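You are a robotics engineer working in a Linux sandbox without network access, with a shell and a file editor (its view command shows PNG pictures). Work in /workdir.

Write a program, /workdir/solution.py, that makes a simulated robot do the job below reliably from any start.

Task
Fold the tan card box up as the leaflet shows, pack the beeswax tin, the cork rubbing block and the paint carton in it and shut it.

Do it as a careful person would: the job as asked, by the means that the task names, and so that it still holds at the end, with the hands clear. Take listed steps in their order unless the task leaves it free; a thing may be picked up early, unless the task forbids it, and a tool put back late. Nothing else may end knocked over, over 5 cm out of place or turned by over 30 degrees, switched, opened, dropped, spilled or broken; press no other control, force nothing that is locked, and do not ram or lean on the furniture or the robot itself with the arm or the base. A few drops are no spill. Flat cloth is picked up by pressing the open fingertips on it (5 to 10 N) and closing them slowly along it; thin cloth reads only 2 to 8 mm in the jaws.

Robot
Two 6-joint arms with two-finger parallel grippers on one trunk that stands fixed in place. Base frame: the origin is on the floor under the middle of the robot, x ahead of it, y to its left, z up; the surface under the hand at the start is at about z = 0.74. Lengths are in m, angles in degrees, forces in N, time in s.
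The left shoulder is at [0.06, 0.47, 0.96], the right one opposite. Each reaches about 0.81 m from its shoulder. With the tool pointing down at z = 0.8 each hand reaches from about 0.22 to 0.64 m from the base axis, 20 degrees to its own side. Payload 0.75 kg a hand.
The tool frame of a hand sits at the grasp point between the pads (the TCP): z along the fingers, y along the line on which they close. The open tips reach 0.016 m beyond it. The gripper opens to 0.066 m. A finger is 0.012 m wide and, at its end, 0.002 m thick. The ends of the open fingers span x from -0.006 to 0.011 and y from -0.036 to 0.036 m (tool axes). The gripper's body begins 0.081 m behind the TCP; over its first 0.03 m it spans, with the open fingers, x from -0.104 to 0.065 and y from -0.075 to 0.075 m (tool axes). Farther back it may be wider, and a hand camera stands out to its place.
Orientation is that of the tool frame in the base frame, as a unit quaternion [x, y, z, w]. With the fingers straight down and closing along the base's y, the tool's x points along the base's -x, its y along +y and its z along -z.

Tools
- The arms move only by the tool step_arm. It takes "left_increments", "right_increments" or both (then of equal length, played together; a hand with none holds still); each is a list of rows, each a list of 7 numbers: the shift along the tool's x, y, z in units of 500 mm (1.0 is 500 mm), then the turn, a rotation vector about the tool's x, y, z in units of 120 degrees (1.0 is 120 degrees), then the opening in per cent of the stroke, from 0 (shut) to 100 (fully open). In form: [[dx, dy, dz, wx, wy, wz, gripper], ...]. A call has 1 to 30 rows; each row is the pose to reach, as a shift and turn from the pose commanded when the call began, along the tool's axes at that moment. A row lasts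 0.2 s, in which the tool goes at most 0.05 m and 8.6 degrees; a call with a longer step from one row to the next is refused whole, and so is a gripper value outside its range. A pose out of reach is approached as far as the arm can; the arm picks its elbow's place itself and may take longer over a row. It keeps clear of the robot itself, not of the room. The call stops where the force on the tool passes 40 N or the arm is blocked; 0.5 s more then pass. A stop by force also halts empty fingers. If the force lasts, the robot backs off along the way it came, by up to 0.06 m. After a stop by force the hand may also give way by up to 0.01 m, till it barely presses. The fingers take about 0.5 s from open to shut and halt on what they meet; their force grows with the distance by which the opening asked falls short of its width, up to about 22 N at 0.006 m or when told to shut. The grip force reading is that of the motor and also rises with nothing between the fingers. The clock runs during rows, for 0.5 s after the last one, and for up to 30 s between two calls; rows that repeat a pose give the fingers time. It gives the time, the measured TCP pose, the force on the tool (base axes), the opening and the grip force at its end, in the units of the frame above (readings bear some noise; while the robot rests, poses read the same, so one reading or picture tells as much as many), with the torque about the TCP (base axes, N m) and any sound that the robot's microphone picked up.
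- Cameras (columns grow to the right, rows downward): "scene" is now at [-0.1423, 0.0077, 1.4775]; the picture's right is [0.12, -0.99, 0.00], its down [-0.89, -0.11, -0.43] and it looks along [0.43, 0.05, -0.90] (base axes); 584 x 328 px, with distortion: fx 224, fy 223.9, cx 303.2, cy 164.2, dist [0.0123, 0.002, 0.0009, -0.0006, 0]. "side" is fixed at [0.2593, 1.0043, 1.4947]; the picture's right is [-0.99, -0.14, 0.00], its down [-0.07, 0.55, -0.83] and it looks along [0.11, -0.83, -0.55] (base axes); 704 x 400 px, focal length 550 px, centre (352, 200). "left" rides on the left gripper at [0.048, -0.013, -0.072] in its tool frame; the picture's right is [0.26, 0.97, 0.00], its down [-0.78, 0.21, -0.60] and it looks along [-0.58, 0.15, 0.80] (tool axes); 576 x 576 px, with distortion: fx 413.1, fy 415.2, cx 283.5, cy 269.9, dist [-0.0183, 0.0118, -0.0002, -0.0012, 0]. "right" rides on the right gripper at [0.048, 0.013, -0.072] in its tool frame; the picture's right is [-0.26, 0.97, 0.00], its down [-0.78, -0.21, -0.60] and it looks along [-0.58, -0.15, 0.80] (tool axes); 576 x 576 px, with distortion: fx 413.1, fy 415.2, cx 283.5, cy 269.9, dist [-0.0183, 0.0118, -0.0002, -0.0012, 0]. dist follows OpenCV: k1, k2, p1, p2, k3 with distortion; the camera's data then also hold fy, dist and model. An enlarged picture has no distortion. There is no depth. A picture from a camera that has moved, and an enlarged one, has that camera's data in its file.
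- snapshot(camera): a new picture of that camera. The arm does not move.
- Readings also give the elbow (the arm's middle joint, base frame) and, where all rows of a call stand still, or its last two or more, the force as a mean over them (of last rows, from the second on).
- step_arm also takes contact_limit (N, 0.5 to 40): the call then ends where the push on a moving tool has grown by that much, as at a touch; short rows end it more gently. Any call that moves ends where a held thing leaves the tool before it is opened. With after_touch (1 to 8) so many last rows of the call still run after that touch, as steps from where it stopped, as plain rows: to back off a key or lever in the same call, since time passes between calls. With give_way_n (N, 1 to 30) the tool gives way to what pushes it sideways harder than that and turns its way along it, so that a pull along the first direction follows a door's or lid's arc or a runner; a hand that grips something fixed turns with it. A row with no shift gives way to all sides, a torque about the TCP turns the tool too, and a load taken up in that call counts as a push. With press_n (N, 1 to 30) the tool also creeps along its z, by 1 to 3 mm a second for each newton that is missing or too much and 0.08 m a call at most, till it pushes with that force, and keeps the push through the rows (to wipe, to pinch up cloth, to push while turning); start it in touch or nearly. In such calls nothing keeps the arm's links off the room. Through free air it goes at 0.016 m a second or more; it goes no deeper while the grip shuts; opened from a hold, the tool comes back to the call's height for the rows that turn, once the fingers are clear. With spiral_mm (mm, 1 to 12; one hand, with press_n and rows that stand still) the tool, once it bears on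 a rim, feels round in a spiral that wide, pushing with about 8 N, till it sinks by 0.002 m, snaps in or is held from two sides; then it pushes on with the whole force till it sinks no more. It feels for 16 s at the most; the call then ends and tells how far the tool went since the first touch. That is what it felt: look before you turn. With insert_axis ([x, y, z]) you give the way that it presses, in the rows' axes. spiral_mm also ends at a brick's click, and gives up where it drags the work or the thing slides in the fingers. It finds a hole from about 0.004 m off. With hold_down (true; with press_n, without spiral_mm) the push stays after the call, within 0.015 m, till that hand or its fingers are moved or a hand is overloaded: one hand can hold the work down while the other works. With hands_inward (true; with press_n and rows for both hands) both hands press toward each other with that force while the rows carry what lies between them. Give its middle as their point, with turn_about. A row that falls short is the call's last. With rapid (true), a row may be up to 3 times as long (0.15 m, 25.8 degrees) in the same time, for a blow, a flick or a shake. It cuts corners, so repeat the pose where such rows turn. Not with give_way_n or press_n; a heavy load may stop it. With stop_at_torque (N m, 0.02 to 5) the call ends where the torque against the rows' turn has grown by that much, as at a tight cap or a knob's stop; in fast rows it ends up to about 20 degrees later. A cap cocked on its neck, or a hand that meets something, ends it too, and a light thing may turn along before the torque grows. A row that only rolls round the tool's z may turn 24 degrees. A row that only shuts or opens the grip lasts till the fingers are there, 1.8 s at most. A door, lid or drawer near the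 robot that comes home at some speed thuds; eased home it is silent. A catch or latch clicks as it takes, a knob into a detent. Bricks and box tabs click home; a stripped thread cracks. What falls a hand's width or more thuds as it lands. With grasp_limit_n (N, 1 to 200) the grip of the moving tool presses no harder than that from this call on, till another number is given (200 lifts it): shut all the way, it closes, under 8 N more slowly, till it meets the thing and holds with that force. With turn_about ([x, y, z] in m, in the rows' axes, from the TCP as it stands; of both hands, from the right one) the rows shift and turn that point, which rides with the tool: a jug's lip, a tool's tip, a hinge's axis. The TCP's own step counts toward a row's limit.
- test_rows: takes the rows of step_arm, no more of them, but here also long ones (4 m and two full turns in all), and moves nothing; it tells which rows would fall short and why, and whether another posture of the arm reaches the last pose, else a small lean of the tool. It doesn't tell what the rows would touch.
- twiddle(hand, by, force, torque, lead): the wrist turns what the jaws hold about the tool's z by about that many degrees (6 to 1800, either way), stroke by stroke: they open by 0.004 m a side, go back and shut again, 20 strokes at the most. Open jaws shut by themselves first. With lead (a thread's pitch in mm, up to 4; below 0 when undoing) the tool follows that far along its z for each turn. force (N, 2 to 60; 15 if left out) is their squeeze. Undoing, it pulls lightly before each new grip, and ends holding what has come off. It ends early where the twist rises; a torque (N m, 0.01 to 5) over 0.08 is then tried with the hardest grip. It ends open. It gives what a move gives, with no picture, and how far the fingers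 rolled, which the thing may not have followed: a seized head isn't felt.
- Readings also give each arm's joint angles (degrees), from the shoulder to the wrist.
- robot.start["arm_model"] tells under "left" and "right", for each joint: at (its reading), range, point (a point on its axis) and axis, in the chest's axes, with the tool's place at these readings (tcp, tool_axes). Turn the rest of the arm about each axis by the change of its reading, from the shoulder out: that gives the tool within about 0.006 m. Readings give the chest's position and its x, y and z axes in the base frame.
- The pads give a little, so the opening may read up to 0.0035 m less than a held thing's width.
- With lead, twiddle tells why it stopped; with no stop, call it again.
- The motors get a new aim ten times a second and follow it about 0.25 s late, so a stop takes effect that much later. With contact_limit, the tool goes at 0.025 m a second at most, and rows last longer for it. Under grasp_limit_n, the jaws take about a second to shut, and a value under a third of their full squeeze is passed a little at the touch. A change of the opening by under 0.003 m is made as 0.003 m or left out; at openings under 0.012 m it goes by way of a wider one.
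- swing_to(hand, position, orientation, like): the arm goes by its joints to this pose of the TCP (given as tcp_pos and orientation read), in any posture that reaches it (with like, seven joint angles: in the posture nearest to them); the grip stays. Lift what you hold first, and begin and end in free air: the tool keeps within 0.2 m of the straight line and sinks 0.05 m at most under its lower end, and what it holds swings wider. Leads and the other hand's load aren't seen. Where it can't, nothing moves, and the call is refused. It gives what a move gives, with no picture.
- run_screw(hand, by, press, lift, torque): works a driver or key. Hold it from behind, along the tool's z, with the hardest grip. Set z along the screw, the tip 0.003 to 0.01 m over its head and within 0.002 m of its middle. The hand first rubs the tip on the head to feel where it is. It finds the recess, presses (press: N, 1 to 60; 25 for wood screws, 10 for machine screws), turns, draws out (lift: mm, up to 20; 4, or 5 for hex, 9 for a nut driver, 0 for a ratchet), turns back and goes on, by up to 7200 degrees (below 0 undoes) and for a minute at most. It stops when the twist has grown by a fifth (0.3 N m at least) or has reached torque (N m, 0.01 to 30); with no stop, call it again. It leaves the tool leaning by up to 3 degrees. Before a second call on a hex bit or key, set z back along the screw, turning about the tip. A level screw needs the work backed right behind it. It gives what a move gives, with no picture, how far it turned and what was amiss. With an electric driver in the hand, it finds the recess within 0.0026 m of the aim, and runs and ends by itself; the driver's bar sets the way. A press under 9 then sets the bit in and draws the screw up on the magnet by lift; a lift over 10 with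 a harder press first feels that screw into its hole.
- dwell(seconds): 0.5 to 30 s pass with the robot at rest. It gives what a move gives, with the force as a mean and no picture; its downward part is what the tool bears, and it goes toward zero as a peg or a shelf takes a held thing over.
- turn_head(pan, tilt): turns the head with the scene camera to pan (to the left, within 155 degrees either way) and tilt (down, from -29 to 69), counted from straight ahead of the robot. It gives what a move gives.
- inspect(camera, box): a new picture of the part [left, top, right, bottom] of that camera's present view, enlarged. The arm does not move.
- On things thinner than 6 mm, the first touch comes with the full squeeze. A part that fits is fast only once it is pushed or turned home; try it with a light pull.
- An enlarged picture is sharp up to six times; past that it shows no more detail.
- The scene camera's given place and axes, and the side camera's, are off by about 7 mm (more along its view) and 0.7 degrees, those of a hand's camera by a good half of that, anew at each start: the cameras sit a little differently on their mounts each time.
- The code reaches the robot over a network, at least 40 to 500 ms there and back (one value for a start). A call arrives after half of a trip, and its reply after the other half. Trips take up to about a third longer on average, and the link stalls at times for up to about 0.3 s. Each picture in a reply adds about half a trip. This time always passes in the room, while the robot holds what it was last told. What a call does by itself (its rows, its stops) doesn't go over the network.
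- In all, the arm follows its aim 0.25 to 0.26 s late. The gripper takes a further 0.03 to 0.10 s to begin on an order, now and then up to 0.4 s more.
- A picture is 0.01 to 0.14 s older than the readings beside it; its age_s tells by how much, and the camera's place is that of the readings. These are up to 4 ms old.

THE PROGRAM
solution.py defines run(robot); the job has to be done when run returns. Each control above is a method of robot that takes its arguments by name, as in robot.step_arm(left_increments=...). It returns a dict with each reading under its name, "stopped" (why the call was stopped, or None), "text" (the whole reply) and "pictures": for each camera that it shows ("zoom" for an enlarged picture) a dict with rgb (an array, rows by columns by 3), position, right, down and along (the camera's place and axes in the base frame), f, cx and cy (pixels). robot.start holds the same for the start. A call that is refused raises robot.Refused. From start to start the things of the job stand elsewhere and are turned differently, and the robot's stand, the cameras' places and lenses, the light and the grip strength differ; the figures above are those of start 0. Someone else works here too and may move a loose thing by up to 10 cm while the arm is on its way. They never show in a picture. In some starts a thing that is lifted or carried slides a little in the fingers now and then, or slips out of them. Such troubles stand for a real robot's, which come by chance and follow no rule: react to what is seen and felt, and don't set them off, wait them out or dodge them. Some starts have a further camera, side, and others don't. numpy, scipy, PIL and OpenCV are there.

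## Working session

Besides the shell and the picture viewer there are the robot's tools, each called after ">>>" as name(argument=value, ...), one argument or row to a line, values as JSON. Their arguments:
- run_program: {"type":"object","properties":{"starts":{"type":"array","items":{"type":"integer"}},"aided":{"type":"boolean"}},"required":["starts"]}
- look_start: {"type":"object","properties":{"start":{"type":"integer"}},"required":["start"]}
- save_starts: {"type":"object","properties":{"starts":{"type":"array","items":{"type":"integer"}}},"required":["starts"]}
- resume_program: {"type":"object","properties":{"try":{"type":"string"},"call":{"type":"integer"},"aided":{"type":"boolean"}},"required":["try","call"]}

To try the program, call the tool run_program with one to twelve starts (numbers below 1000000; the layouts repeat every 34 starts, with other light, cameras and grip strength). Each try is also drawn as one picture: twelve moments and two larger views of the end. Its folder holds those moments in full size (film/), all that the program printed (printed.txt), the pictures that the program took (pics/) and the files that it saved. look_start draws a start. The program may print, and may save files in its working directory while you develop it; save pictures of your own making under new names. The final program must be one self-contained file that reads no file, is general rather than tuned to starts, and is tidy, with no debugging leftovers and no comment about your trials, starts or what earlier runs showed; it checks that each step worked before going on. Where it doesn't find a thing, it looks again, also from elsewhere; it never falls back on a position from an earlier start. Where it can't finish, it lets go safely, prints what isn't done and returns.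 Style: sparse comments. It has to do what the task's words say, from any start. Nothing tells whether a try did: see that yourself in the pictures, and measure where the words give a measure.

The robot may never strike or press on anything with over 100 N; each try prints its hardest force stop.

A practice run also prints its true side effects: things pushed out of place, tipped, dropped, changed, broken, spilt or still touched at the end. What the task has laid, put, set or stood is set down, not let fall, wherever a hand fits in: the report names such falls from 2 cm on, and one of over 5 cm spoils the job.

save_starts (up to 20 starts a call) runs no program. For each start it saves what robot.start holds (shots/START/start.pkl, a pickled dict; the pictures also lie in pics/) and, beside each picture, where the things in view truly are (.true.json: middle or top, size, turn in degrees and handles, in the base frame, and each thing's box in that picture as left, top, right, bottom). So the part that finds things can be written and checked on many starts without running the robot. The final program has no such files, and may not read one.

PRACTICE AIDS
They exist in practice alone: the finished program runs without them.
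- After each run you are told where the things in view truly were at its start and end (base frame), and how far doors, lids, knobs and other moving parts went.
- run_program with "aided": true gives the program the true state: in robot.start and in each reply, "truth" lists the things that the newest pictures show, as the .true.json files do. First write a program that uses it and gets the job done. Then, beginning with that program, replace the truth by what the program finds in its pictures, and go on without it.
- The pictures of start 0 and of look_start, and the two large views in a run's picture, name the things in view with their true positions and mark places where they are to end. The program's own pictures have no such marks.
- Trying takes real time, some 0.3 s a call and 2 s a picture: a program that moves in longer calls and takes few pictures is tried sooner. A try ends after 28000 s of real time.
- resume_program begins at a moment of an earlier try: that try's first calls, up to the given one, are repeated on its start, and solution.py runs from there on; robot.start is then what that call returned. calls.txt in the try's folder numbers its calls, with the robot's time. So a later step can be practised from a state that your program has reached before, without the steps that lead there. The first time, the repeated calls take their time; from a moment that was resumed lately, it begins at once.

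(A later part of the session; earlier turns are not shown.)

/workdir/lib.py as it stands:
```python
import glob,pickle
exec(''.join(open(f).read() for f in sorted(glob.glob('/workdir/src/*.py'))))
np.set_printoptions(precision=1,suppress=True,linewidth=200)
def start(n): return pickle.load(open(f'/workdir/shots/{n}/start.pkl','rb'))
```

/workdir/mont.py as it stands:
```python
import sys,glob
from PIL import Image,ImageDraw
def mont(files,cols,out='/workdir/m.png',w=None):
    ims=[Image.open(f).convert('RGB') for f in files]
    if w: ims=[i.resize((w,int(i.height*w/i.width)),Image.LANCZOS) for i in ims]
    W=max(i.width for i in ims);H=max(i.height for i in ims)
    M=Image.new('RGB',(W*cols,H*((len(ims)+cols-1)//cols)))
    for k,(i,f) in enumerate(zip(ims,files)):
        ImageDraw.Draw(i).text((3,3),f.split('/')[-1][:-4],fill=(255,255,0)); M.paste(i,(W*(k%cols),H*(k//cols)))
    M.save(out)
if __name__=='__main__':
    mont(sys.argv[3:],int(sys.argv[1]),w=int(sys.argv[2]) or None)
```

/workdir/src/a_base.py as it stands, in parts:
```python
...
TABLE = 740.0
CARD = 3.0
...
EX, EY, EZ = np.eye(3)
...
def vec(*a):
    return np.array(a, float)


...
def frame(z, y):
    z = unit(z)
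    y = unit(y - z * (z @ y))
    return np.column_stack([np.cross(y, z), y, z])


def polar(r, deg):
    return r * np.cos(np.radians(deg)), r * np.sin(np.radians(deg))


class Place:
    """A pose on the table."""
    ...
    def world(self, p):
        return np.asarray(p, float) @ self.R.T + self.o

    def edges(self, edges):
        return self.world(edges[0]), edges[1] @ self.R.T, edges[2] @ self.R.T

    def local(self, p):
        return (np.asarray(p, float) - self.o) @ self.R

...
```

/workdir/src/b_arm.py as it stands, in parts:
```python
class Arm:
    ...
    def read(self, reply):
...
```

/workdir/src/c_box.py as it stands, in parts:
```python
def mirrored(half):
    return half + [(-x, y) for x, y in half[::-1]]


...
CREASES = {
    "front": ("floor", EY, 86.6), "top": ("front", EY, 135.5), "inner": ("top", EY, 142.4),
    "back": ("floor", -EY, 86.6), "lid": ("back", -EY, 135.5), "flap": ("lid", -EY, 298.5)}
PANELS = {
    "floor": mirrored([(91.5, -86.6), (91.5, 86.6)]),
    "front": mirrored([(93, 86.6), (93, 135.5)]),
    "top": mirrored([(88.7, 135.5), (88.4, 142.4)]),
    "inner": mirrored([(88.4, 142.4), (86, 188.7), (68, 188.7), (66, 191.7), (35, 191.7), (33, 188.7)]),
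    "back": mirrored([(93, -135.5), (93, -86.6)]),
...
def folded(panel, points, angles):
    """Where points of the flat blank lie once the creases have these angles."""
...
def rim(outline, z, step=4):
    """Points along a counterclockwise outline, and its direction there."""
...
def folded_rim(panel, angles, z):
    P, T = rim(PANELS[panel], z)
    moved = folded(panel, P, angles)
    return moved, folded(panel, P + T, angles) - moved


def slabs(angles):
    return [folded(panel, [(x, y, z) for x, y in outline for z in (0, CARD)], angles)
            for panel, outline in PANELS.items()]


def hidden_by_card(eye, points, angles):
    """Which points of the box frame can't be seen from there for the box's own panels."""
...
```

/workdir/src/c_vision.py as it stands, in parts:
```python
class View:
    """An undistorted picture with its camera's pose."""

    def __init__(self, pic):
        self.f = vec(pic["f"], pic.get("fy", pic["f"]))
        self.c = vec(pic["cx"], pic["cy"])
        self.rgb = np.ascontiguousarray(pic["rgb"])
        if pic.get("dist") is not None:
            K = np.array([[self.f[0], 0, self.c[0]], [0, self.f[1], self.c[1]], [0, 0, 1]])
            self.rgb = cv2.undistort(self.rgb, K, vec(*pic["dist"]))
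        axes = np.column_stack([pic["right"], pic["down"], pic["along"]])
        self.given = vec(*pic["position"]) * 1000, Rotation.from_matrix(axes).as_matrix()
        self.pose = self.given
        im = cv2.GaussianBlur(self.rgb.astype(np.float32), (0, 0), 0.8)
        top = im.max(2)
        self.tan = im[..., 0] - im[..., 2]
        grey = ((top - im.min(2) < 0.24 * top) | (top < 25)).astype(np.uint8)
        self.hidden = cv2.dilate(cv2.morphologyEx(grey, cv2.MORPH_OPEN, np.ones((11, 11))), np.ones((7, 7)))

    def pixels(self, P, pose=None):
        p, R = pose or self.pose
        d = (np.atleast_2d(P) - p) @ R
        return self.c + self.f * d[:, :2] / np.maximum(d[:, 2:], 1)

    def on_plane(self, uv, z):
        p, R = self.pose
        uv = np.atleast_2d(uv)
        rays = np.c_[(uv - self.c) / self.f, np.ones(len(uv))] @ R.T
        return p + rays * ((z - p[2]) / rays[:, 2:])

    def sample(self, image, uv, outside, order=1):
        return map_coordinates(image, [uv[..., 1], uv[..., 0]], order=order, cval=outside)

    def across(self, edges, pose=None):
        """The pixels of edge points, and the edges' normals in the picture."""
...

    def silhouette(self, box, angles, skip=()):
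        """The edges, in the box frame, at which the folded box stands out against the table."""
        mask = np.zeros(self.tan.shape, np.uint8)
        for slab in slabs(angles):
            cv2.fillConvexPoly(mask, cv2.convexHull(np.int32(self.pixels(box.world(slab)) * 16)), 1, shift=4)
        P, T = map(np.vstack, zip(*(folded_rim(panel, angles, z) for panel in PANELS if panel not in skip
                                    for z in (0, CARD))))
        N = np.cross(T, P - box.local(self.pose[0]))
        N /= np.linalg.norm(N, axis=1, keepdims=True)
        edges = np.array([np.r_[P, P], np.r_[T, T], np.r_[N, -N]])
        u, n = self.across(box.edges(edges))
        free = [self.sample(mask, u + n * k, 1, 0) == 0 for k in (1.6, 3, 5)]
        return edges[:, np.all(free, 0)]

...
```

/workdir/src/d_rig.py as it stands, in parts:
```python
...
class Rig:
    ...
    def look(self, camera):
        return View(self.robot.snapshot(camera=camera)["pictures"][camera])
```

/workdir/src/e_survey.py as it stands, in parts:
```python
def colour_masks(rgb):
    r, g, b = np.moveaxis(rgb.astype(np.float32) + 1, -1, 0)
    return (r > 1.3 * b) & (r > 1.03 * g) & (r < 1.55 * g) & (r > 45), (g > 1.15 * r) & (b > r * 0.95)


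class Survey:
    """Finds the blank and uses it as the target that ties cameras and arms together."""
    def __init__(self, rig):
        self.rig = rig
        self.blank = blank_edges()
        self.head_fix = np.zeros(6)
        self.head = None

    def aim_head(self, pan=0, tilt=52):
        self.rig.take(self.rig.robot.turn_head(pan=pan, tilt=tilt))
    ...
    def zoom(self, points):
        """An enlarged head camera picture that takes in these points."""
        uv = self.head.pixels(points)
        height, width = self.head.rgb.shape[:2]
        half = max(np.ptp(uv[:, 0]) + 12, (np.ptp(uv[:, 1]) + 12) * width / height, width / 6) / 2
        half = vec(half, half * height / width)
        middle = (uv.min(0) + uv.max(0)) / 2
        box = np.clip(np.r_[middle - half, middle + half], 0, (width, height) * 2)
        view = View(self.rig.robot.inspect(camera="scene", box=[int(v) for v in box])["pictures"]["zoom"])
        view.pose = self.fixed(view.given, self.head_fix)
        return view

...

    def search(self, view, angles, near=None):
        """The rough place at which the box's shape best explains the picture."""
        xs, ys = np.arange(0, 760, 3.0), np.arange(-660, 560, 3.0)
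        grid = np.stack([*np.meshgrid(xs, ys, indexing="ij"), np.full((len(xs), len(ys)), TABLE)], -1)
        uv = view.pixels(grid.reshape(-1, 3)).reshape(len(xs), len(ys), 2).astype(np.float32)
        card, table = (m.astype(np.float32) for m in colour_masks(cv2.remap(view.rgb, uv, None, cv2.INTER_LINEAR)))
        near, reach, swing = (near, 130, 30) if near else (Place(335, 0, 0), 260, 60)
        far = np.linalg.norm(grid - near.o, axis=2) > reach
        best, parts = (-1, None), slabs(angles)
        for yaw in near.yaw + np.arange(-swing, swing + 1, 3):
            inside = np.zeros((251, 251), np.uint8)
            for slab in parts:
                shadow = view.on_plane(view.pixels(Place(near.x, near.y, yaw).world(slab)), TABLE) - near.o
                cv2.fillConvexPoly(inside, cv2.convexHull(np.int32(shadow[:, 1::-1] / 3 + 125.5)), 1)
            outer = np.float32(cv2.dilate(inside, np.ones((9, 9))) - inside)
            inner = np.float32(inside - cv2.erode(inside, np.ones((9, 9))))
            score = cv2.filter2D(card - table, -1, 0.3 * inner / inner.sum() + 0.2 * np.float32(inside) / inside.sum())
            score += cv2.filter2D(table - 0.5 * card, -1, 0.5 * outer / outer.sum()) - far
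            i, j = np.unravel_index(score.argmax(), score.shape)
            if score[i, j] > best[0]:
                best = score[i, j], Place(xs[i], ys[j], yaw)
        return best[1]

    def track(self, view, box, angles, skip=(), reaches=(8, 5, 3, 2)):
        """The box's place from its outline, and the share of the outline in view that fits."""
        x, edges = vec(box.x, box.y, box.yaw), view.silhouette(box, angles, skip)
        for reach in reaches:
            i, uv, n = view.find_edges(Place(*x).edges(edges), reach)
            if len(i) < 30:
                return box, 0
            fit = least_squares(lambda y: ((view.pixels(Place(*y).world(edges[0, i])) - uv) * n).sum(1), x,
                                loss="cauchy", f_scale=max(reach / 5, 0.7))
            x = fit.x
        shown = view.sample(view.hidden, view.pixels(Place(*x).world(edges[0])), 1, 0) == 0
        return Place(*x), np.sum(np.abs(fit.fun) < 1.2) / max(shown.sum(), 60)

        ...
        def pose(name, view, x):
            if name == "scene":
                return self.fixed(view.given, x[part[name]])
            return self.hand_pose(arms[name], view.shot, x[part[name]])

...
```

View /workdir/m.png

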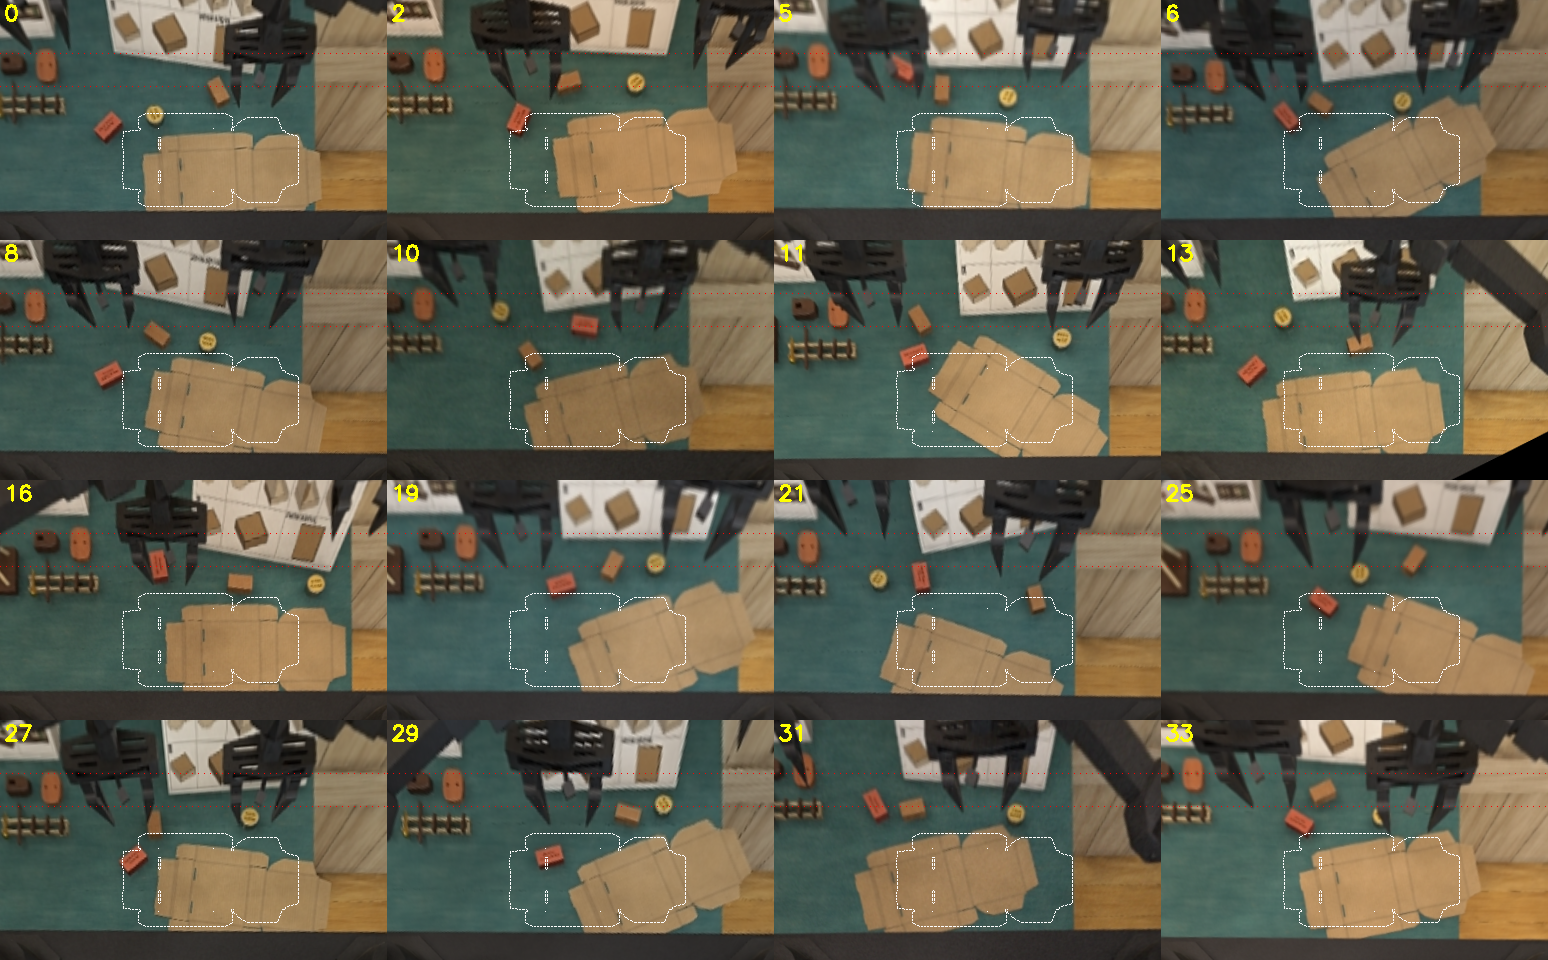

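```bash
cd /workdir && cat > t12.py <<'E'
from lib import *
import json
def truth(s):
    d={}
    for f in glob.glob(f'shots/{s}/pics/*.true.json'):
        j=json.load(open(f)); j=j if isinstance(j,list) else j.get('things',j)
        d.update({t['name']:t for t in j})
    return d
if __name__=='__main__':
    R={}
    for s in range(34):
        st=start(s); T=truth(s)
        for cam in('scene','side'):
            if cam not in st['pictures']: continue
            v=View(st['pictures'][cam])
            for n in('beeswax tin','cork rubbing block','paint carton','tan card box'):
                c=vec(*T[n]['centre'])*1000+(0,0,10 if n[0]!='t' else 0)
                P=c+np.array([(x,y,0) for x in np.arange(-12,13,3) for y in np.arange(-12,13,3)])
                uv=v.pixels(P).round().astype(int)
                if uv.min()<0 or uv[:,0].max()>=v.rgb.shape[1] or uv[:,1].max()>=v.rgb.shape[0]: continue
                px=v.rgb[uv[:,1],uv[:,0]].astype(float); px=px[px.sum(1)>=np.median(px.sum(1))]; m=np.median(px,0)
                if m[0]>1.25*m[2] and m[0]>60: R.setdefault(n,[]).append((s,cam,m))
    for n,v in R.items():
        m=np.array([x[2] for x in v]); q=lambda a:np.percentile(a,[0,10,50,90,100]).round(2).tolist()
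        print(n,len(v),'r',q(m[:,0]),'g/r',q(m[:,1]/m[:,0]),'b/r',q(m[:,2]/m[:,0]),'hue',q((m[:,1]-m[:,2])/(m[:,0]-m[:,2])))
    card={x[:2]:x[2] for x in R['tan card box']}
    for n in list(R)[:3]:
        m=np.array([x[2]/card[x[:2]] for x in R[n] if x[:2] in card]); print(n,'rel r',q(m[:,0]),'g/r',q(m[:,1]/m[:,0]),'b/r',q(m[:,2]/m[:,0]))
E
python3 t12.py; ls runs/055_start7/pics | head -3; python3 mont.py 2 760 $(ls runs/0[01]*_start[14]/pics/*_left.png | grep -v /000_ | sed -n '3p;9p') 
```

```text
beeswax tin 64 r [146.0, 169.3, 202.0, 222.0, 244.0] g/r [0.77, 0.79, 0.83, 0.86, 0.89] b/r [0.37, 0.4, 0.46, 0.52, 0.59] hue [0.59, 0.64, 0.68, 0.71, 0.78]
cork rubbing block 68 r [95.0, 137.4, 161.5, 177.6, 205.0] g/r [0.65, 0.68, 0.7, 0.73, 0.78] b/r [0.38, 0.4, 0.43, 0.47, 0.51] hue [0.44, 0.45, 0.47, 0.49, 0.56]
paint carton 67 r [95.0, 160.6, 181.0, 199.4, 220.0] g/r [0.47, 0.5, 0.52, 0.54, 0.58] b/r [0.31, 0.34, 0.38, 0.42, 0.46] hue [0.19, 0.21, 0.23, 0.24, 0.26]
tan card box 68 r [85.0, 157.0, 174.0, 196.3, 226.0] g/r [0.75, 0.78, 0.8, 0.83, 0.91] b/r [0.49, 0.5, 0.54, 0.58, 0.78] hue [0.5, 0.54, 0.57, 0.6, 0.7]
beeswax tin rel r [0.93, 1.01, 1.13, 1.24, 1.31] g/r [0.98, 1.01, 1.03, 1.06, 1.11] b/r [0.74, 0.76, 0.83, 0.98, 1.12]
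cork rubbing block rel r [0.81, 0.84, 0.91, 0.97, 1.12] g/r [0.79, 0.85, 0.87, 0.89, 0.92] b/r [0.61, 0.76, 0.8, 0.84, 0.89]
paint carton rel r [0.57, 0.95, 1.03, 1.09, 2.35] g/r [0.58, 0.63, 0.65, 0.68, 0.69] b/r [0.47, 0.65, 0.69, 0.75, 0.86]
482_zoom.json
482_zoom.png
499_zoom.json
```

View /workdir/m.png

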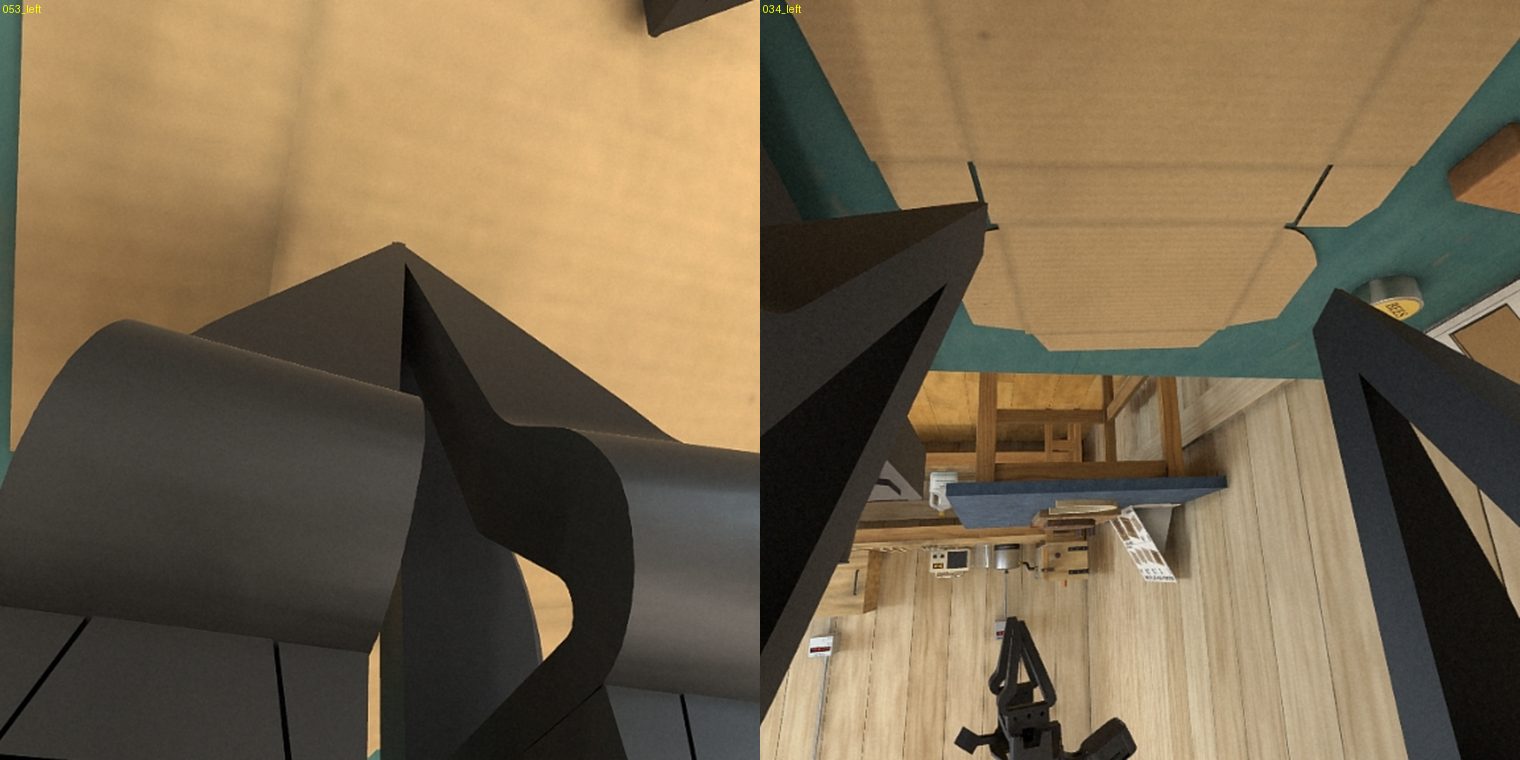

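```bash
cd /workdir && ls runs/*/view*.pkl | wc -l; for d in runs/0[3-5]*; do n=$(ls $d/view*.pkl 2>/dev/null | wc -l); [ $n -gt 0 ] && echo -n "$(basename $d):$n "; done; echo; cat t10.py | head -30
```

```text
138
035_start7:2 037_start7:8 038_start7:4 039_start7:5 040_start7:9 041_start7:14 042_start7:10 043_start7:4 044_start7:4 045_start7:1 046_start7:1 047_start7:2 048_start7:9 050_start7:11 051_start7:12 052_start7:9 053_start7:26 054_start7:2 055_start7:5 
from lib import *
import time,json
E=blank_edges(); print(E.shape)
for n in range(34):
    st=start(n); v=View(st['pictures']['scene'])
    big=dict(st['pictures']['scene']); 
    sv=Survey(None); t=time.time()
    g=sv.search(v,{}); b,share=sv.track(v,g,{},(),(4,3,2))
    T=[x for x in json.load(open(f'shots/{n}/pics/000_scene.true.json'))['things'] if x['name']=='tan card box']
    if T: T=T[0]; print(n,'%.0f %.0f %.1f|%.2f'%(b.x-T['centre'][0]*1000,b.y-T['centre'][1]*1000,(b.yaw-T['yaw'])%360-180,share),end='   ')
print(time.time()-t)
```

```bash
cd /workdir && python3 - <<'E'
s=open('src/c_box.py').read()
s+='''

def carried_by(name):
    """A panel and all that hang on it."""
    return [name] + [p for child, (parent, _, _) in CREASES.items() if parent == name for p in carried_by(child)]
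'''
s=s.replace('''def slabs(angles):
    return [folded(panel, [(x, y, z) for x, y in outline for z in (0, CARD)], angles)
            for panel, outline in PANELS.items()]''','''def slabs(angles, panels=PANELS):
    return [folded(panel, [(x, y, z) for x, y in PANELS[panel] for z in (0, CARD)], angles) for panel in panels]''')
open('src/c_box.py','w').write(s)
s=open('src/c_vision.py').read()
s=s.replace('''        self.tan = im[..., 0] - im[..., 2]
''','''        self.tan, self.red = im[..., 0] - im[..., 2], im[..., 0]
''')
s=s.replace('''    def silhouette(self, box, angles, skip=()):
        """The edges, in the box frame, at which the folded box stands out against the table."""
        mask = np.zeros(self.tan.shape, np.uint8)
        for slab in slabs(angles):
            cv2.fillConvexPoly(mask, cv2.convexHull(np.int32(self.pixels(box.world(slab)) * 16)), 1, shift=4)
''','''    def cover(self, place, parts):
        mask = np.zeros(self.tan.shape, np.uint8)
        for part in parts:
            cv2.fillConvexPoly(mask, cv2.convexHull(np.int32(self.pixels(place.world(part)) * 16)), 1, shift=4)
        return mask

    def hinge(self, box, angles, name, choices):
        """Which of these angles of a crease agrees best with the picture."""
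        moving, scores = carried_by(name), []
        rest = self.cover(box, slabs(angles, [p for p in PANELS if p not in moving]))
        card, table = colour_masks(self.rgb)
        votes = (np.float32(card) - table) * (rest == 0)
        flat = np.vstack([rim(PANELS[p], 0)[0] for p in moving])
        loose = np.tile(flat @ CREASES[name][1] > CREASES[name][2] + 8, 2)
        scale = (self.f[0] / np.linalg.norm(box.o - self.pose[0])) ** 2 * loose.sum() * 40
        for angle in choices:
            trial = {**angles, name: angle}
            P, T = map(np.vstack, zip(*(folded_rim(p, trial, z) for z in (0, CARD) for p in moving)))
            eye = box.local(self.pose[0])
            u, n = self.across(box.edges((P, T, np.cross(T, P - eye) / 1000)))
            seen = loose & ~hidden_by_card(eye, P, trial) & (self.sample(self.hidden, u, 1, 0) == 0)
            step = np.abs(self.sample(self.red, u + 1.5 * n, 0) - self.sample(self.red, u - 1.5 * n, 0))
            edge = np.sum(np.minimum(step[seen] / 30, 1) - 0.3) / loose.sum()
            scores.append(edge + np.sum(votes * self.cover(box, slabs(trial, moving))) / scale)
        self.scores = scores
        return choices[np.argmax(scores)]

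    def silhouette(self, box, angles, skip=()):
        """The edges, in the box frame, at which the folded box stands out against the table."""
        mask = self.cover(box, slabs(angles))
''')
open('src/c_vision.py','w').write(s)
E
cat > t13.py <<'E'
from lib import *
import time,sys
def load(f):
    d=pickle.load(open(f,'rb')); rgb=cv2.imdecode(d['jpg'],1); p,R=d['pose']
    v=View(dict(rgb=rgb,f=d['f'][0],fy=d['f'][1],cx=d['c'][0],cy=d['c'][1],position=p/1000,right=R[:,0],down=R[:,1],along=R[:,2]))
    return v,Place(*d['box'][1:]),d
if __name__=='__main__':
    sv=Survey(None); E={}; last=None; t=time.time(); N=0
    for f in sorted(glob.glob('runs/*/view*.pkl')):
        v,box,d=load(f)
        if d.get('tag')=='hand': continue
        A=d['angles']; key=np.array(list(A.values()))
        if last is not None and np.abs(key-last).max()<4: continue
        box,share=sv.track(v,box,A,(),(20,12,8,5,3,2))
        out=[]
        for k,n in enumerate(A):
            if last is not None and abs(key[k]-last[k])<4 and (N%4 or A[n]<5): continue
            a=v.hinge(box,A,n,np.arange(0,112,3)); sc=np.array(v.scores); other=sc[np.abs(np.arange(0,112,3)-a)>12].max()
            E.setdefault(n,[]).append(round(a-A[n]))
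            if abs(a-A[n])>5: out.append('%s %d→%d (%.2f)'%(n,A[n],a,sc.max()-other))
        last=key; N+=1
        if out: print(f[5:8],f[-6:-4],'%.2f'%share,out)
    for n,e in E.items(): print(n,e)
    print(time.time()-t)
E
python3 t13.py
```

```text
037 08 0.98 ['near front ear -12→72 (0.01)', 'near back ear -12→93 (0.03)']
041 01 0.99 ['near front ear -12→93 (0.02)']
042 06 0.88 ['far front ear -11→0 (0.28)', 'far back ear -11→111 (0.07)']
042 08 0.92 ['far front ear 86→108 (0.00)']
043 01 0.92 ['far front ear 86→111 (0.00)', 'near front ear 87→0 (0.02)']
044 02 0.94 ['far front ear 86→96 (0.29)']
046 01 0.84 ['top 78→99 (0.11)', 'inner 101→108 (0.13)']
047 02 0.90 ['top 83→105 (0.12)', 'inner 95→102 (0.08)', 'far front ear 89→84 (0.05)', 'near front ear 89→81 (0.07)']
050 01 0.92 ['top 79→90 (0.06)', 'inner 99→108 (0.06)', 'far back ear -9→72 (0.00)', 'near back ear -12→93 (0.02)']
050 04 0.82 ['top 83→99 (0.01)', 'inner 95→108 (0.02)', 'far front ear 90→78 (0.00)', 'near front ear 90→78 (0.02)']
053 08 0.81 ['top 83→105 (0.09)', 'far front ear 90→81 (0.03)', 'near front ear 90→81 (0.08)']
053 28 0.85 ['top 83→96 (0.10)', 'inner 95→108 (0.14)', 'far front ear 90→84 (0.02)', 'near front ear 90→84 (0.07)']
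055 06 0.58 ['top 90→102 (0.09)', 'inner 88→99 (0.09)', 'flap 87→75 (0.04)', 'near back ear 90→81 (0.15)']
front [0, 0, 0, -1, 0, 1, 1, 1, 1]
top [0, 1, 0, 2, 0, 1, -2, 21, 21, 10, 16, 22, 12, 11]
inner [0, -2, 0, 0, 2, 0, 1, -1, 0, 7, 6, 8, 12, 3, 12, 11]
back [0, 0]
lid [0, -2]
flap [0, 2, 3, 2, -13]
far side [0, 2, 0, 3, 0, 1, 1, 1, 1]
far front ear [3, 11, 21, 24, 9, -6, -13, -10, -7]
far back ear [0, 122, 0, 82, 0, 0, 0]
far wing [0, -3, 1, 1]
near side [0, 1, 0, 0, 0, -1, 0, 0, -1, 0, 0, 0, 1, 1, 1, 1]
near front ear [0, 84, -1, 105, -1, -88, -1, -9, -12, -9, -6]
near back ear [0, 105, 1, 105, 2, 2, 2, -9]
near wing [0, -1, 0, -1, 0, 1]
31.844274759292603
```

```bash
cd /workdir && cat > t14.py <<'E'
from t13 import *
tiles=[]
for a in sys.argv[1:]:
    r,k,n=a.split(':'); n=n.replace('_',' ')
    v,box,d=load(glob.glob(f'runs/{r}*/view{k}.pkl')[0]); A=d['angles']
    box,share=Survey(None).track(v,box,A,(),(20,12,8,5,3,2))
    ch=np.arange(-15,112,3); e=v.hinge(box,A,n,ch); print(a,A[n],e,(np.array(v.scores)*100).round().astype(int).tolist())
    im=v.rgb.copy()
    for ang,c in((A[n],(0,255,0)),(e,(255,0,0))):
        for u in v.pixels(box.world(folded_rim(n,{**A,n:ang},1.5)[0])): cv2.circle(im,tuple(int(x) for x in u),1,c,-1)
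    m=v.pixels(box.world(folded_rim(n,A,1.5)[0])).mean(0)
    tiles.append(cv2.resize(cv2.getRectSubPix(im,(300,240),tuple(m)),None,fx=1.6,fy=1.6))
cv2.imwrite('m.png',np.hstack(tiles)[...,::-1])
E
python3 t14.py 042:08:far_front_ear 043:01:near_front_ear 042:06:far_back_ear
```

```text
042:08:far_front_ear 86.9 108 [-1, -1, -1, -1, -1, -1, -1, -1, -1, -1, -1, -1, -1, -1, -1, -1, -1, -1, -1, -1, -1, -1, -1, -1, -1, -1, 0, 0, 0, 0, 0, 0, 0, 0, 0, 0, 0, 0, 0, 0, 0, 0, 0]
043:01:near_front_ear 87.9 -3 [-21, -13, -5, 5, 9, 8, 4, -3, 0, 5, 6, 3, -2, -5, -2, 3, 5, 2, 0, -2, 0, 0, 0, 0, 0, 0, -1, -5, -7, -6, -1, 0, 0, 0, 0, 1, 1, -3, -6, -9, -10, -10, -9]
042:06:far_back_ear -11.1 111 [3, 3, 3, 3, 3, 3, 3, 3, 3, 3, 3, 2, 2, 2, 2, 2, 2, 2, 2, 2, 2, 1, 1, 1, 1, 1, 0, 0, 0, 0, 4, 5, -1, -4, -2, 1, 2, -1, 0, -2, -1, 5, 13]
```

View /workdir/m.png

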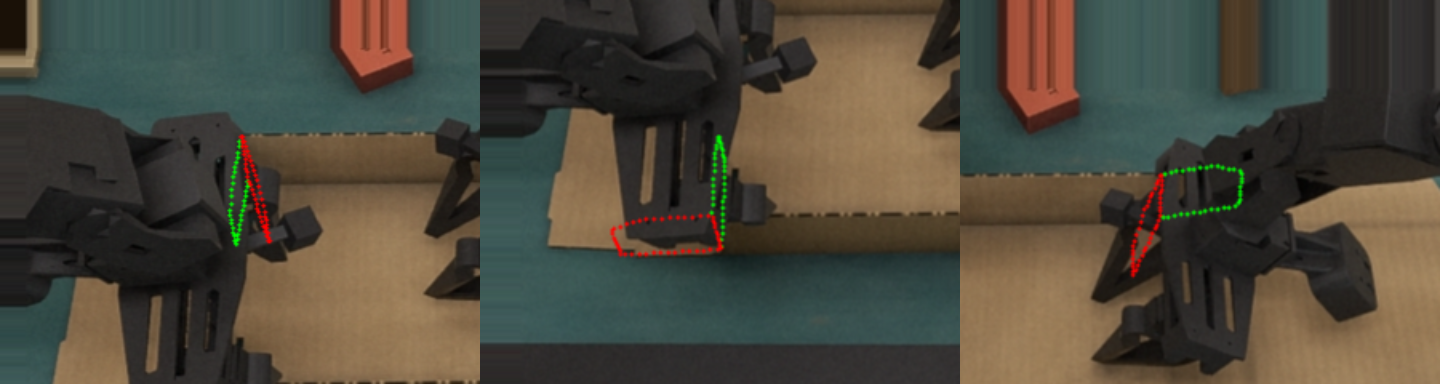

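```bash
cd /workdir && python3 - <<'E'
s=open('src/c_box.py').read()
s+='''

class Item:
    """A thing to pack. Its hue is given against the card's, its slot in the box frame."""

    HEIGHT = 20

    def __init__(self, name, length, width, hue, slot):
        self.name, self.width, self.hue, self.slot = name, width, hue, slot
        self.round = length == width
        if self.round:
            self.outline = np.array([(*polar(width / 2, a), 0) for a in range(0, 360, 20)])
            self.coloured = 0.9 * self.outline + self.HEIGHT * EZ
        else:
            corners = mirrored([(length / 2, -width / 2), (length / 2, width / 2)])
            self.outline = np.vstack([rim(corners, 0, 10)[0], np.c_[corners, np.zeros(4)]])
            self.coloured = np.vstack([self.outline, self.outline + self.HEIGHT * EZ])
        self.place = None
'''
open('src/c_box.py','w').write(s)
s=open('src/c_vision.py').read()
s+='''

def hue(rgb):
    """From 0 for red to 1 for yellow; not a number for what has no warm colour."""
    r, g, b = np.moveaxis(rgb.astype(np.float32) + 1, -1, 0)
    return np.where((r > 1.25 * b) & (r > 40), (g - b) / np.maximum(r - b, 1), np.nan)


class Plan:
    """A picture laid flat on a level plane, as a map of square cells."""

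    def __init__(self, view, low, high, cell, z=TABLE):
        self.view, self.low, self.cell, self.z = view, vec(*low), cell, z
        xs, ys = (np.arange(a, b, cell) for a, b in zip(low, high))
        self.points = np.stack([*np.meshgrid(xs, ys, indexing="ij"), np.full((len(xs), len(ys)), z)], -1)
        self.uv = view.pixels(self.points.reshape(-1, 3)).reshape(len(xs), len(ys), 2).astype(np.float32)
        self.rgb = cv2.remap(view.rgb, self.uv, None, cv2.INTER_LINEAR)

    def cells(self, points):
        return np.round((points[..., :2] - self.low) / self.cell).astype(np.int32)

    def paint(self, layer, points, value):
        cv2.fillConvexPoly(layer, cv2.convexHull(self.cells(points)[:, ::-1].copy()), float(value))

    def read(self, layer, points):
        i, j = np.moveaxis(np.clip(self.cells(points), 0, np.array(layer.shape) - 1), -1, 0)
        return layer[i, j]

    def match(self, parts, near, yaws, inside, outside, reach=np.inf):
        """The place at which a shape covers most of `inside` and has most of `outside` around it."""
        far = np.linalg.norm((self.points - near.o)[..., :2], axis=2) > reach
        best = -np.inf, near
        for yaw in yaws:
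            shadows = [self.view.on_plane(self.view.pixels(Place(near.x, near.y, yaw).world(part)), self.z) - near.o
                       for part in parts]
            half = int(np.abs(np.vstack(shadows)[:, :2]).max() / self.cell) + 6
            shape = np.zeros((2 * half + 1,) * 2, np.float32)
            for shadow in shadows:
                cv2.fillConvexPoly(shape, cv2.convexHull(np.int32(shadow[:, 1::-1] / self.cell + half + 0.5)), 1)
            outer, inner = cv2.dilate(shape, np.ones((9, 9))) - shape, shape - cv2.erode(shape, np.ones((9, 9)))
            score = cv2.filter2D(np.float32(inside), -1, 0.3 * inner / inner.sum() + 0.2 * shape / shape.sum())
            score += cv2.filter2D(np.float32(outside), -1, 0.5 * outer / outer.sum()) - 2 * far
            i, j = np.unravel_index(score.argmax(), score.shape)
            if score[i, j] > best[0]:
                best = score[i, j], Place(*self.points[i, j, :2], yaw)
        return best
'''
open('src/c_vision.py','w').write(s)
s=open('src/e_survey.py').read()
a=s.index('    def search('); b=s.index('    def track(')
s=s[:a]+'''    def search(self, view, angles, near=None):
        """The rough place at which the box's shape best explains the picture."""
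        plan = Plan(view, (0, -660), (760, 560), 3)
        card, table = map(np.float32, colour_masks(plan.rgb))
        near, reach, swing = (near, 130, 45) if near else (Place(335, 0, 0), 280, 60)
        yaws = near.yaw + np.arange(-swing, swing + 1, 3)
        return plan.match(slabs(angles), near, yaws, card - table, table - 0.5 * card, reach)[1]

    def note_hue(self, view, box, angles):
        hues = hue(view.rgb)[(view.cover(box, slabs(angles)) > 0) & (view.hidden == 0)]
        if np.isfinite(hues).sum() > 1000:
            self.card_hue[view.camera] = np.nanmedian(hues)

    def find_item(self, view, item, low, high):
        """The item's place within these bounds, if it is seen there."""
        near, yaws = Place(*np.add(low, high) / 2, 0), np.arange(-90, 90, 12)
        for cell in (3, 1):
            plan = Plan(view, low, high, cell, TABLE + item.HEIGHT)
            off = np.abs(hue(cv2.blur(plan.rgb, (3, 3))) - self.card_hue[view.camera] - item.hue)
            like = np.nan_to_num(np.clip((0.03 + 0.3 * abs(item.hue) - off) / 0.015, -1, 1), nan=-1)
            like *= view.sample(view.hidden, plan.uv, 1, 0) == 0
            score, near = plan.match([item.coloured], near, [0] if item.round else yaws, like, -like)
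            low, high, yaws = near.o[:2] - 70, near.o[:2] + 70, near.yaw + np.arange(-12, 13, 2)
        self.score = score
        return near if score > 0.5 else None

'''+s[b:]
s=s.replace("        self.head = None\n","        self.head = None\n        self.card_hue = {}\n")
s=s.replace('''box=[int(v) for v in box])["pictures"]["zoom"])''','''box=[int(v) for v in box])["pictures"]["zoom"], "scene")''')
open('src/e_survey.py','w').write(s)
s=open('src/c_vision.py').read()
s=s.replace('''    def __init__(self, pic):
''','''    def __init__(self, pic, camera=None):
        self.camera = camera
''')
open('src/c_vision.py','w').write(s)
s=open('src/d_rig.py').read()
s=s.replace('["pictures"][camera])','["pictures"][camera], camera)')
open('src/d_rig.py','w').write(s)
E
cat > t15.py <<'E'
from t12 import *
import time
IT=[Item("paint carton",75,42,-0.34,0),Item("cork rubbing block",70,40,-0.10,0),Item("beeswax tin",53,53,0.11,0)]
t=time.time(); S={}
for s in range(34):
    st=start(s); T=truth(s); b=T['tan card box']; box=Place(b['centre'][0]*1000,b['centre'][1]*1000,b['yaw']+180)
    for cam in('side',):
        if cam not in st['pictures']: continue
        v=View(st['pictures'][cam],cam); sv=Survey(None); sv.note_hue(v,box,{})
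        for it in IT:
            p=sv.find_item(v,it,(220,-420),(720,440)); c=T[it.name]
            e=np.array([p.x-c['centre'][0]*1000,p.y-c['centre'][1]*1000,0 if it.round else (p.yaw-c['yaw']+90)%180-90]) if p else None
            S.setdefault(it.name,[]).append('%d:%.2f%s'%(s,sv.score,'' if p and np.abs(e[:2]).max()<25 and abs(e[2])<8 else '!%s'%e))
for k,v in S.items(): print(k,' '.join(v))
print(time.time()-t)
E
python3 t15.py
```

```text
paint carton 0:0.84 1:0.86 2:0.83 3:0.86 4:0.89 5:0.87 6:0.45!None 7:0.93 8:0.84 9:0.73 10:0.82 11:0.30!None 12:0.89 13:0.45!None 14:0.91 15:0.61 16:0.88 17:0.80 18:0.90 19:0.46!None 20:0.51 21:0.90 22:0.86 23:0.87 24:0.89 25:0.81 26:0.93 27:0.48!None 28:0.91 29:0.85 30:0.92 31:0.82 32:0.82 33:0.39!None
cork rubbing block 0:0.53 1:0.54 2:0.40!None 3:0.55![  8.  12. -11.] 4:0.54 5:0.36!None 6:0.64 7:0.55 8:0.51 9:0.53![ 1.  5. -9.] 10:0.47!None 11:0.49!None 12:0.63 13:0.46!None 14:0.53 15:0.71 16:0.56 17:0.65 18:0.62 19:0.61![ -6.  12. -10.] 20:0.51 21:0.50![-1. 16. 14.] 22:0.62 23:0.50!None 24:0.72 25:0.55 26:0.58 27:0.52 28:0.48!None 29:0.63 30:0.58 31:0.56 32:0.53![ 1. -3. -8.] 33:0.33!None
beeswax tin 0:0.90 1:0.25!None 2:0.28!None 3:0.86 4:0.66 5:0.32!None 6:0.66 7:0.81 8:0.63 9:0.69 10:0.69 11:0.67 12:0.70 13:0.74 14:0.63 15:0.51 16:0.70 17:0.54 18:0.57 19:0.70 20:0.49!None 21:0.80 22:0.76 23:0.82 24:0.64 25:0.68 26:0.62 27:0.64 28:0.68 29:0.71 30:0.69 31:0.23!None 32:0.80 33:0.55
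18.583979606628418
```

```bash
cd /workdir && ls runs | cut -d_ -f2 | sort | uniq -c | tr '\n' ' '; cat > t16.py <<'E'
from t12 import *
from PIL import Image
IT=[Item("paint carton",75,42,-0.34,0),Item("cork rubbing block",70,40,-0.10,0),Item("beeswax tin",53,53,0.11,0)]
def loadpic(f,cam):
    j=json.load(open(f[:-4]+'.json')); j['rgb']=np.array(Image.open(f).convert('RGB')); return View(j,cam)
if __name__=='__main__':
  tiles=[]; done=set()
  for f in sorted(glob.glob('runs/0[0-2]*/pics/*_zoom.png')):
    s=int(f.split('/')[1].split('start')[1])
    if s in done: continue
    v=loadpic(f,'scene'); 
    if v.f[0]>900 or v.pose[0][2]<1400 or abs(v.pose[0][1])>100: continue
    done.add(s); T=truth(s); b=T['tan card box']; box=Place(b['centre'][0]*1000,b['centre'][1]*1000,b['yaw']+180)
    sv=Survey(None); sv.note_hue(v,box,{}); print(f,v.rgb.shape,v.f,sv.card_hue); row=[]
    for it in IT:
        p=sv.find_item(v,it,(220,-420),(720,440)); c=T[it.name]
        print('  ',it.name,'%.2f'%sv.score,p and np.array([p.x-c['centre'][0]*1000,p.y-c['centre'][1]*1000,(p.yaw-c['yaw']+90)%180-90]))
        pl=Plan(v,vec(*c['centre'][:2])*1000-60,vec(*c['centre'][:2])*1000+60,0.5,760)
        h=np.nan_to_num(hue(cv2.blur(pl.rgb,(5,5)))-sv.card_hue['scene']-it.hue,nan=-1)
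        row+=[pl.rgb,cv2.applyColorMap(np.uint8(np.clip(128+h*640,0,255)),cv2.COLORMAP_JET)[...,::-1]]
    tiles.append(np.hstack(row))
  cv2.imwrite('m.png',np.vstack(tiles)[...,::-1])
E
python3 t16.py
```

```text
      2 start1      16 start4      37 start7 runs/004_start4/pics/004_zoom.png (327, 584, 3) [747. 747.] {'scene': np.float32(0.68)}
   paint carton 0.64 [-8.  4.  1.]
   cork rubbing block 0.57 [-3.  6.  3.]
   beeswax tin 0.63 [ -8.   6. -38.]
runs/019_start7/pics/004_zoom.png (327, 584, 3) [496.6 496.6] {'scene': np.float32(0.56060606)}
   paint carton 0.92 [17.  1. -1.]
   cork rubbing block 0.56 [14. -3. -6.]
   beeswax tin 0.70 [13. -2. -9.]
```

View /workdir/m.png

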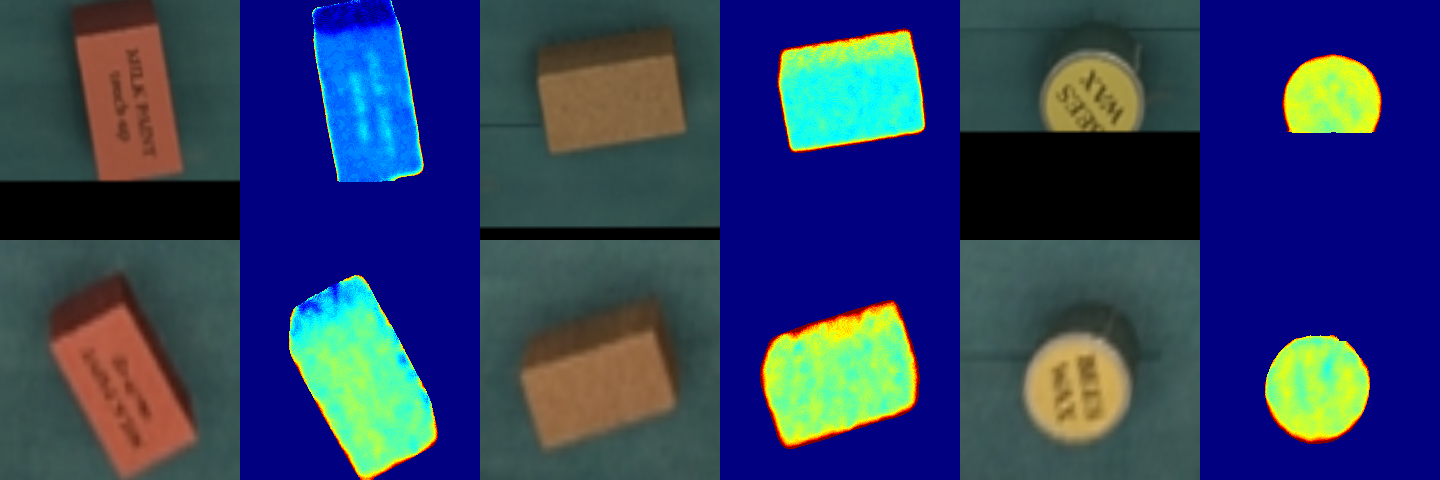

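```bash
cd /workdir && python3 - <<'E'
s=open('src/c_vision.py').read()
a=s.index('def hue(rgb)'); b=s.index('class Plan')
s=s[:a]+'''def hue(rgb):
    """From 0 for red to 1 for yellow, and -1 for what has no warm colour. Blurred rims take it from within."""
    r, g, b = np.moveaxis(cv2.blur(rgb, (3, 3)).astype(np.float32) + 1, -1, 0)
    warm = np.float32((r > 1.25 * b) & (r > 0.98 * g) & (r > 35))
    weight = cv2.erode(warm, np.ones((5, 5))) + 0.01 * warm
    yellow, red = (cv2.GaussianBlur(weight * (c - b), (0, 0), 2) for c in (g, r))
    return np.where(warm > 0, yellow / (red + 1e-6), -1)


'''+s[b:]
open('src/c_vision.py','w').write(s)
s=open('src/e_survey.py').read()
s=s.replace('''        if np.isfinite(hues).sum() > 1000:
            self.card_hue[view.camera] = np.nanmedian(hues)''','''        if np.sum(hues > 0) > 1000:
            self.card_hue[view.camera] = np.median(hues[hues > 0])''')
a=s.index('        near, yaws = Place(*np.add'); b=s.index('            low, high, yaws = near.o')
s=s[:a]+'''        ratio = hue(view.rgb) / self.card_hue[view.camera]
        likeness = np.clip(np.minimum(ratio - item.hues[0], item.hues[1] - ratio) / 0.02, -1, 1)
        likeness *= (view.hidden == 0) | (likeness > 0)
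        near, yaws = Place(*np.add(low, high) / 2, 0), np.arange(-90, 90, 12)
        for cell in (3, 1):
            plan = Plan(view, low, high, cell, TABLE + item.HEIGHT)
            like = view.sample(likeness, plan.uv, 0)
            score, near = plan.match([item.coloured], near, [0] if item.round else yaws, like, -like)
'''+s[b:]
open('src/e_survey.py','w').write(s)
s=open('src/c_box.py').read()
s=s.replace("Its hue is given against the card's","Its hues are given as shares of the card's").replace("width, hue, slot)","width, hues, slot)").replace("self.hue, self.slot = name, width, hue, slot","self.hues, self.slot = name, width, hues, slot")
open('src/c_box.py','w').write(s)
E
sed -i 's/-0.34,0)/(0,0.58),0)/; s/-0.10,0)/(0.66,0.94),0)/; s/,0.11,0)/,(1.07,1.6),0)/' t15.py t16.py; sed -i '/h=np.nan_to_num/d; /row+=/d; /tiles.append/d; /imwrite/d' t16.py; python3 t16.py; python3 t15.py
```

```text
runs/004_start4/pics/004_zoom.png (327, 584, 3) [747. 747.] {'scene': np.float32(0.6825175)}
   paint carton 0.74 [-6.  5.  1.]
   cork rubbing block 0.73 [-6.  6.  3.]
   beeswax tin 0.61 [-10.   6. -38.]
runs/019_start7/pics/004_zoom.png (327, 584, 3) [496.6 496.6] {'scene': np.float32(0.560507)}
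   paint carton 0.84 [18.  1. -1.]
   cork rubbing block 0.81 [17. -1.  0.]
   beeswax tin 0.48 None
paint carton 0:0.84 1:0.88 2:0.49!None 3:0.76 4:0.69 5:0.66 6:0.44!None 7:0.85 8:0.75 9:0.69 10:0.51 11:0.33!None 12:0.82 13:0.50!None 14:0.64 15:0.59 16:0.81 17:0.77 18:0.75 19:0.46!None 20:0.51 21:0.76 22:0.82 23:0.74 24:0.77 25:0.72 26:0.68 27:0.50 28:0.68 29:0.85 30:0.87 31:0.82 32:0.69 33:0.42!None
cork rubbing block 0:0.70 1:0.82 2:0.43!None 3:0.78 4:0.83 5:0.49!None 6:0.82 7:0.80 8:0.82 9:0.79 10:0.67 11:0.79![ 5. 27.  1.] 12:0.85 13:0.85 14:0.76 15:0.80 16:0.82 17:0.83 18:0.86 19:0.84 20:0.75 21:0.83 22:0.82 23:0.81 24:0.76 25:0.80 26:0.80 27:0.74 28:0.80 29:0.79 30:0.76 31:0.83 32:0.76 33:0.43!None
beeswax tin 0:0.63 1:0.31!None 2:0.42!None 3:0.53 4:0.44!None 5:0.23!None 6:0.49!None 7:0.64 8:0.48!None 9:0.47!None 10:0.37!None 11:0.47!None 12:0.49!None 13:0.42!None 14:0.43!None 15:0.36!None 16:0.48!None 17:0.45!None 18:0.47!None 19:0.45!None 20:0.36!None 21:0.44!None 22:0.52 23:0.45!None 24:0.50 25:0.41!None 26:0.43!None 27:0.45!None 28:0.46!None 29:0.47!None 30:0.44!None 31:0.36!None 32:0.45!None 33:0.38!None
18.55255389213562
```

```bash
cd /workdir && cat > t17.py <<'E'
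from t16 import *
tiles=[]
for src,s in (('runs/019_start7/pics/004_zoom.png',7),(None,10),(None,4)):
    v=loadpic(src,'scene') if src else View(start(s)['pictures']['side'],'scene')
    T=truth(s); b=T['tan card box']; box=Place(b['centre'][0]*1000,b['centre'][1]*1000,b['yaw']+180)
    sv=Survey(None); sv.note_hue(v,box,{}); row=[]; ratio=hue(v.rgb)/sv.card_hue['scene']
    for it in IT:
        c=T[it.name]; pl=Plan(v,vec(*c['centre'][:2])*1000-60,vec(*c['centre'][:2])*1000+60,0.5,760)
        h=v.sample(ratio,pl.uv,0,0)
        row+=[pl.rgb,cv2.applyColorMap(np.uint8(np.clip(h*160,0,255)),cv2.COLORMAP_JET)[...,::-1]]
    tiles.append(np.hstack(row))
cv2.imwrite('m.png',np.vstack(tiles)[...,::-1])
E
python3 t17.py
```

```text
(no output)
```

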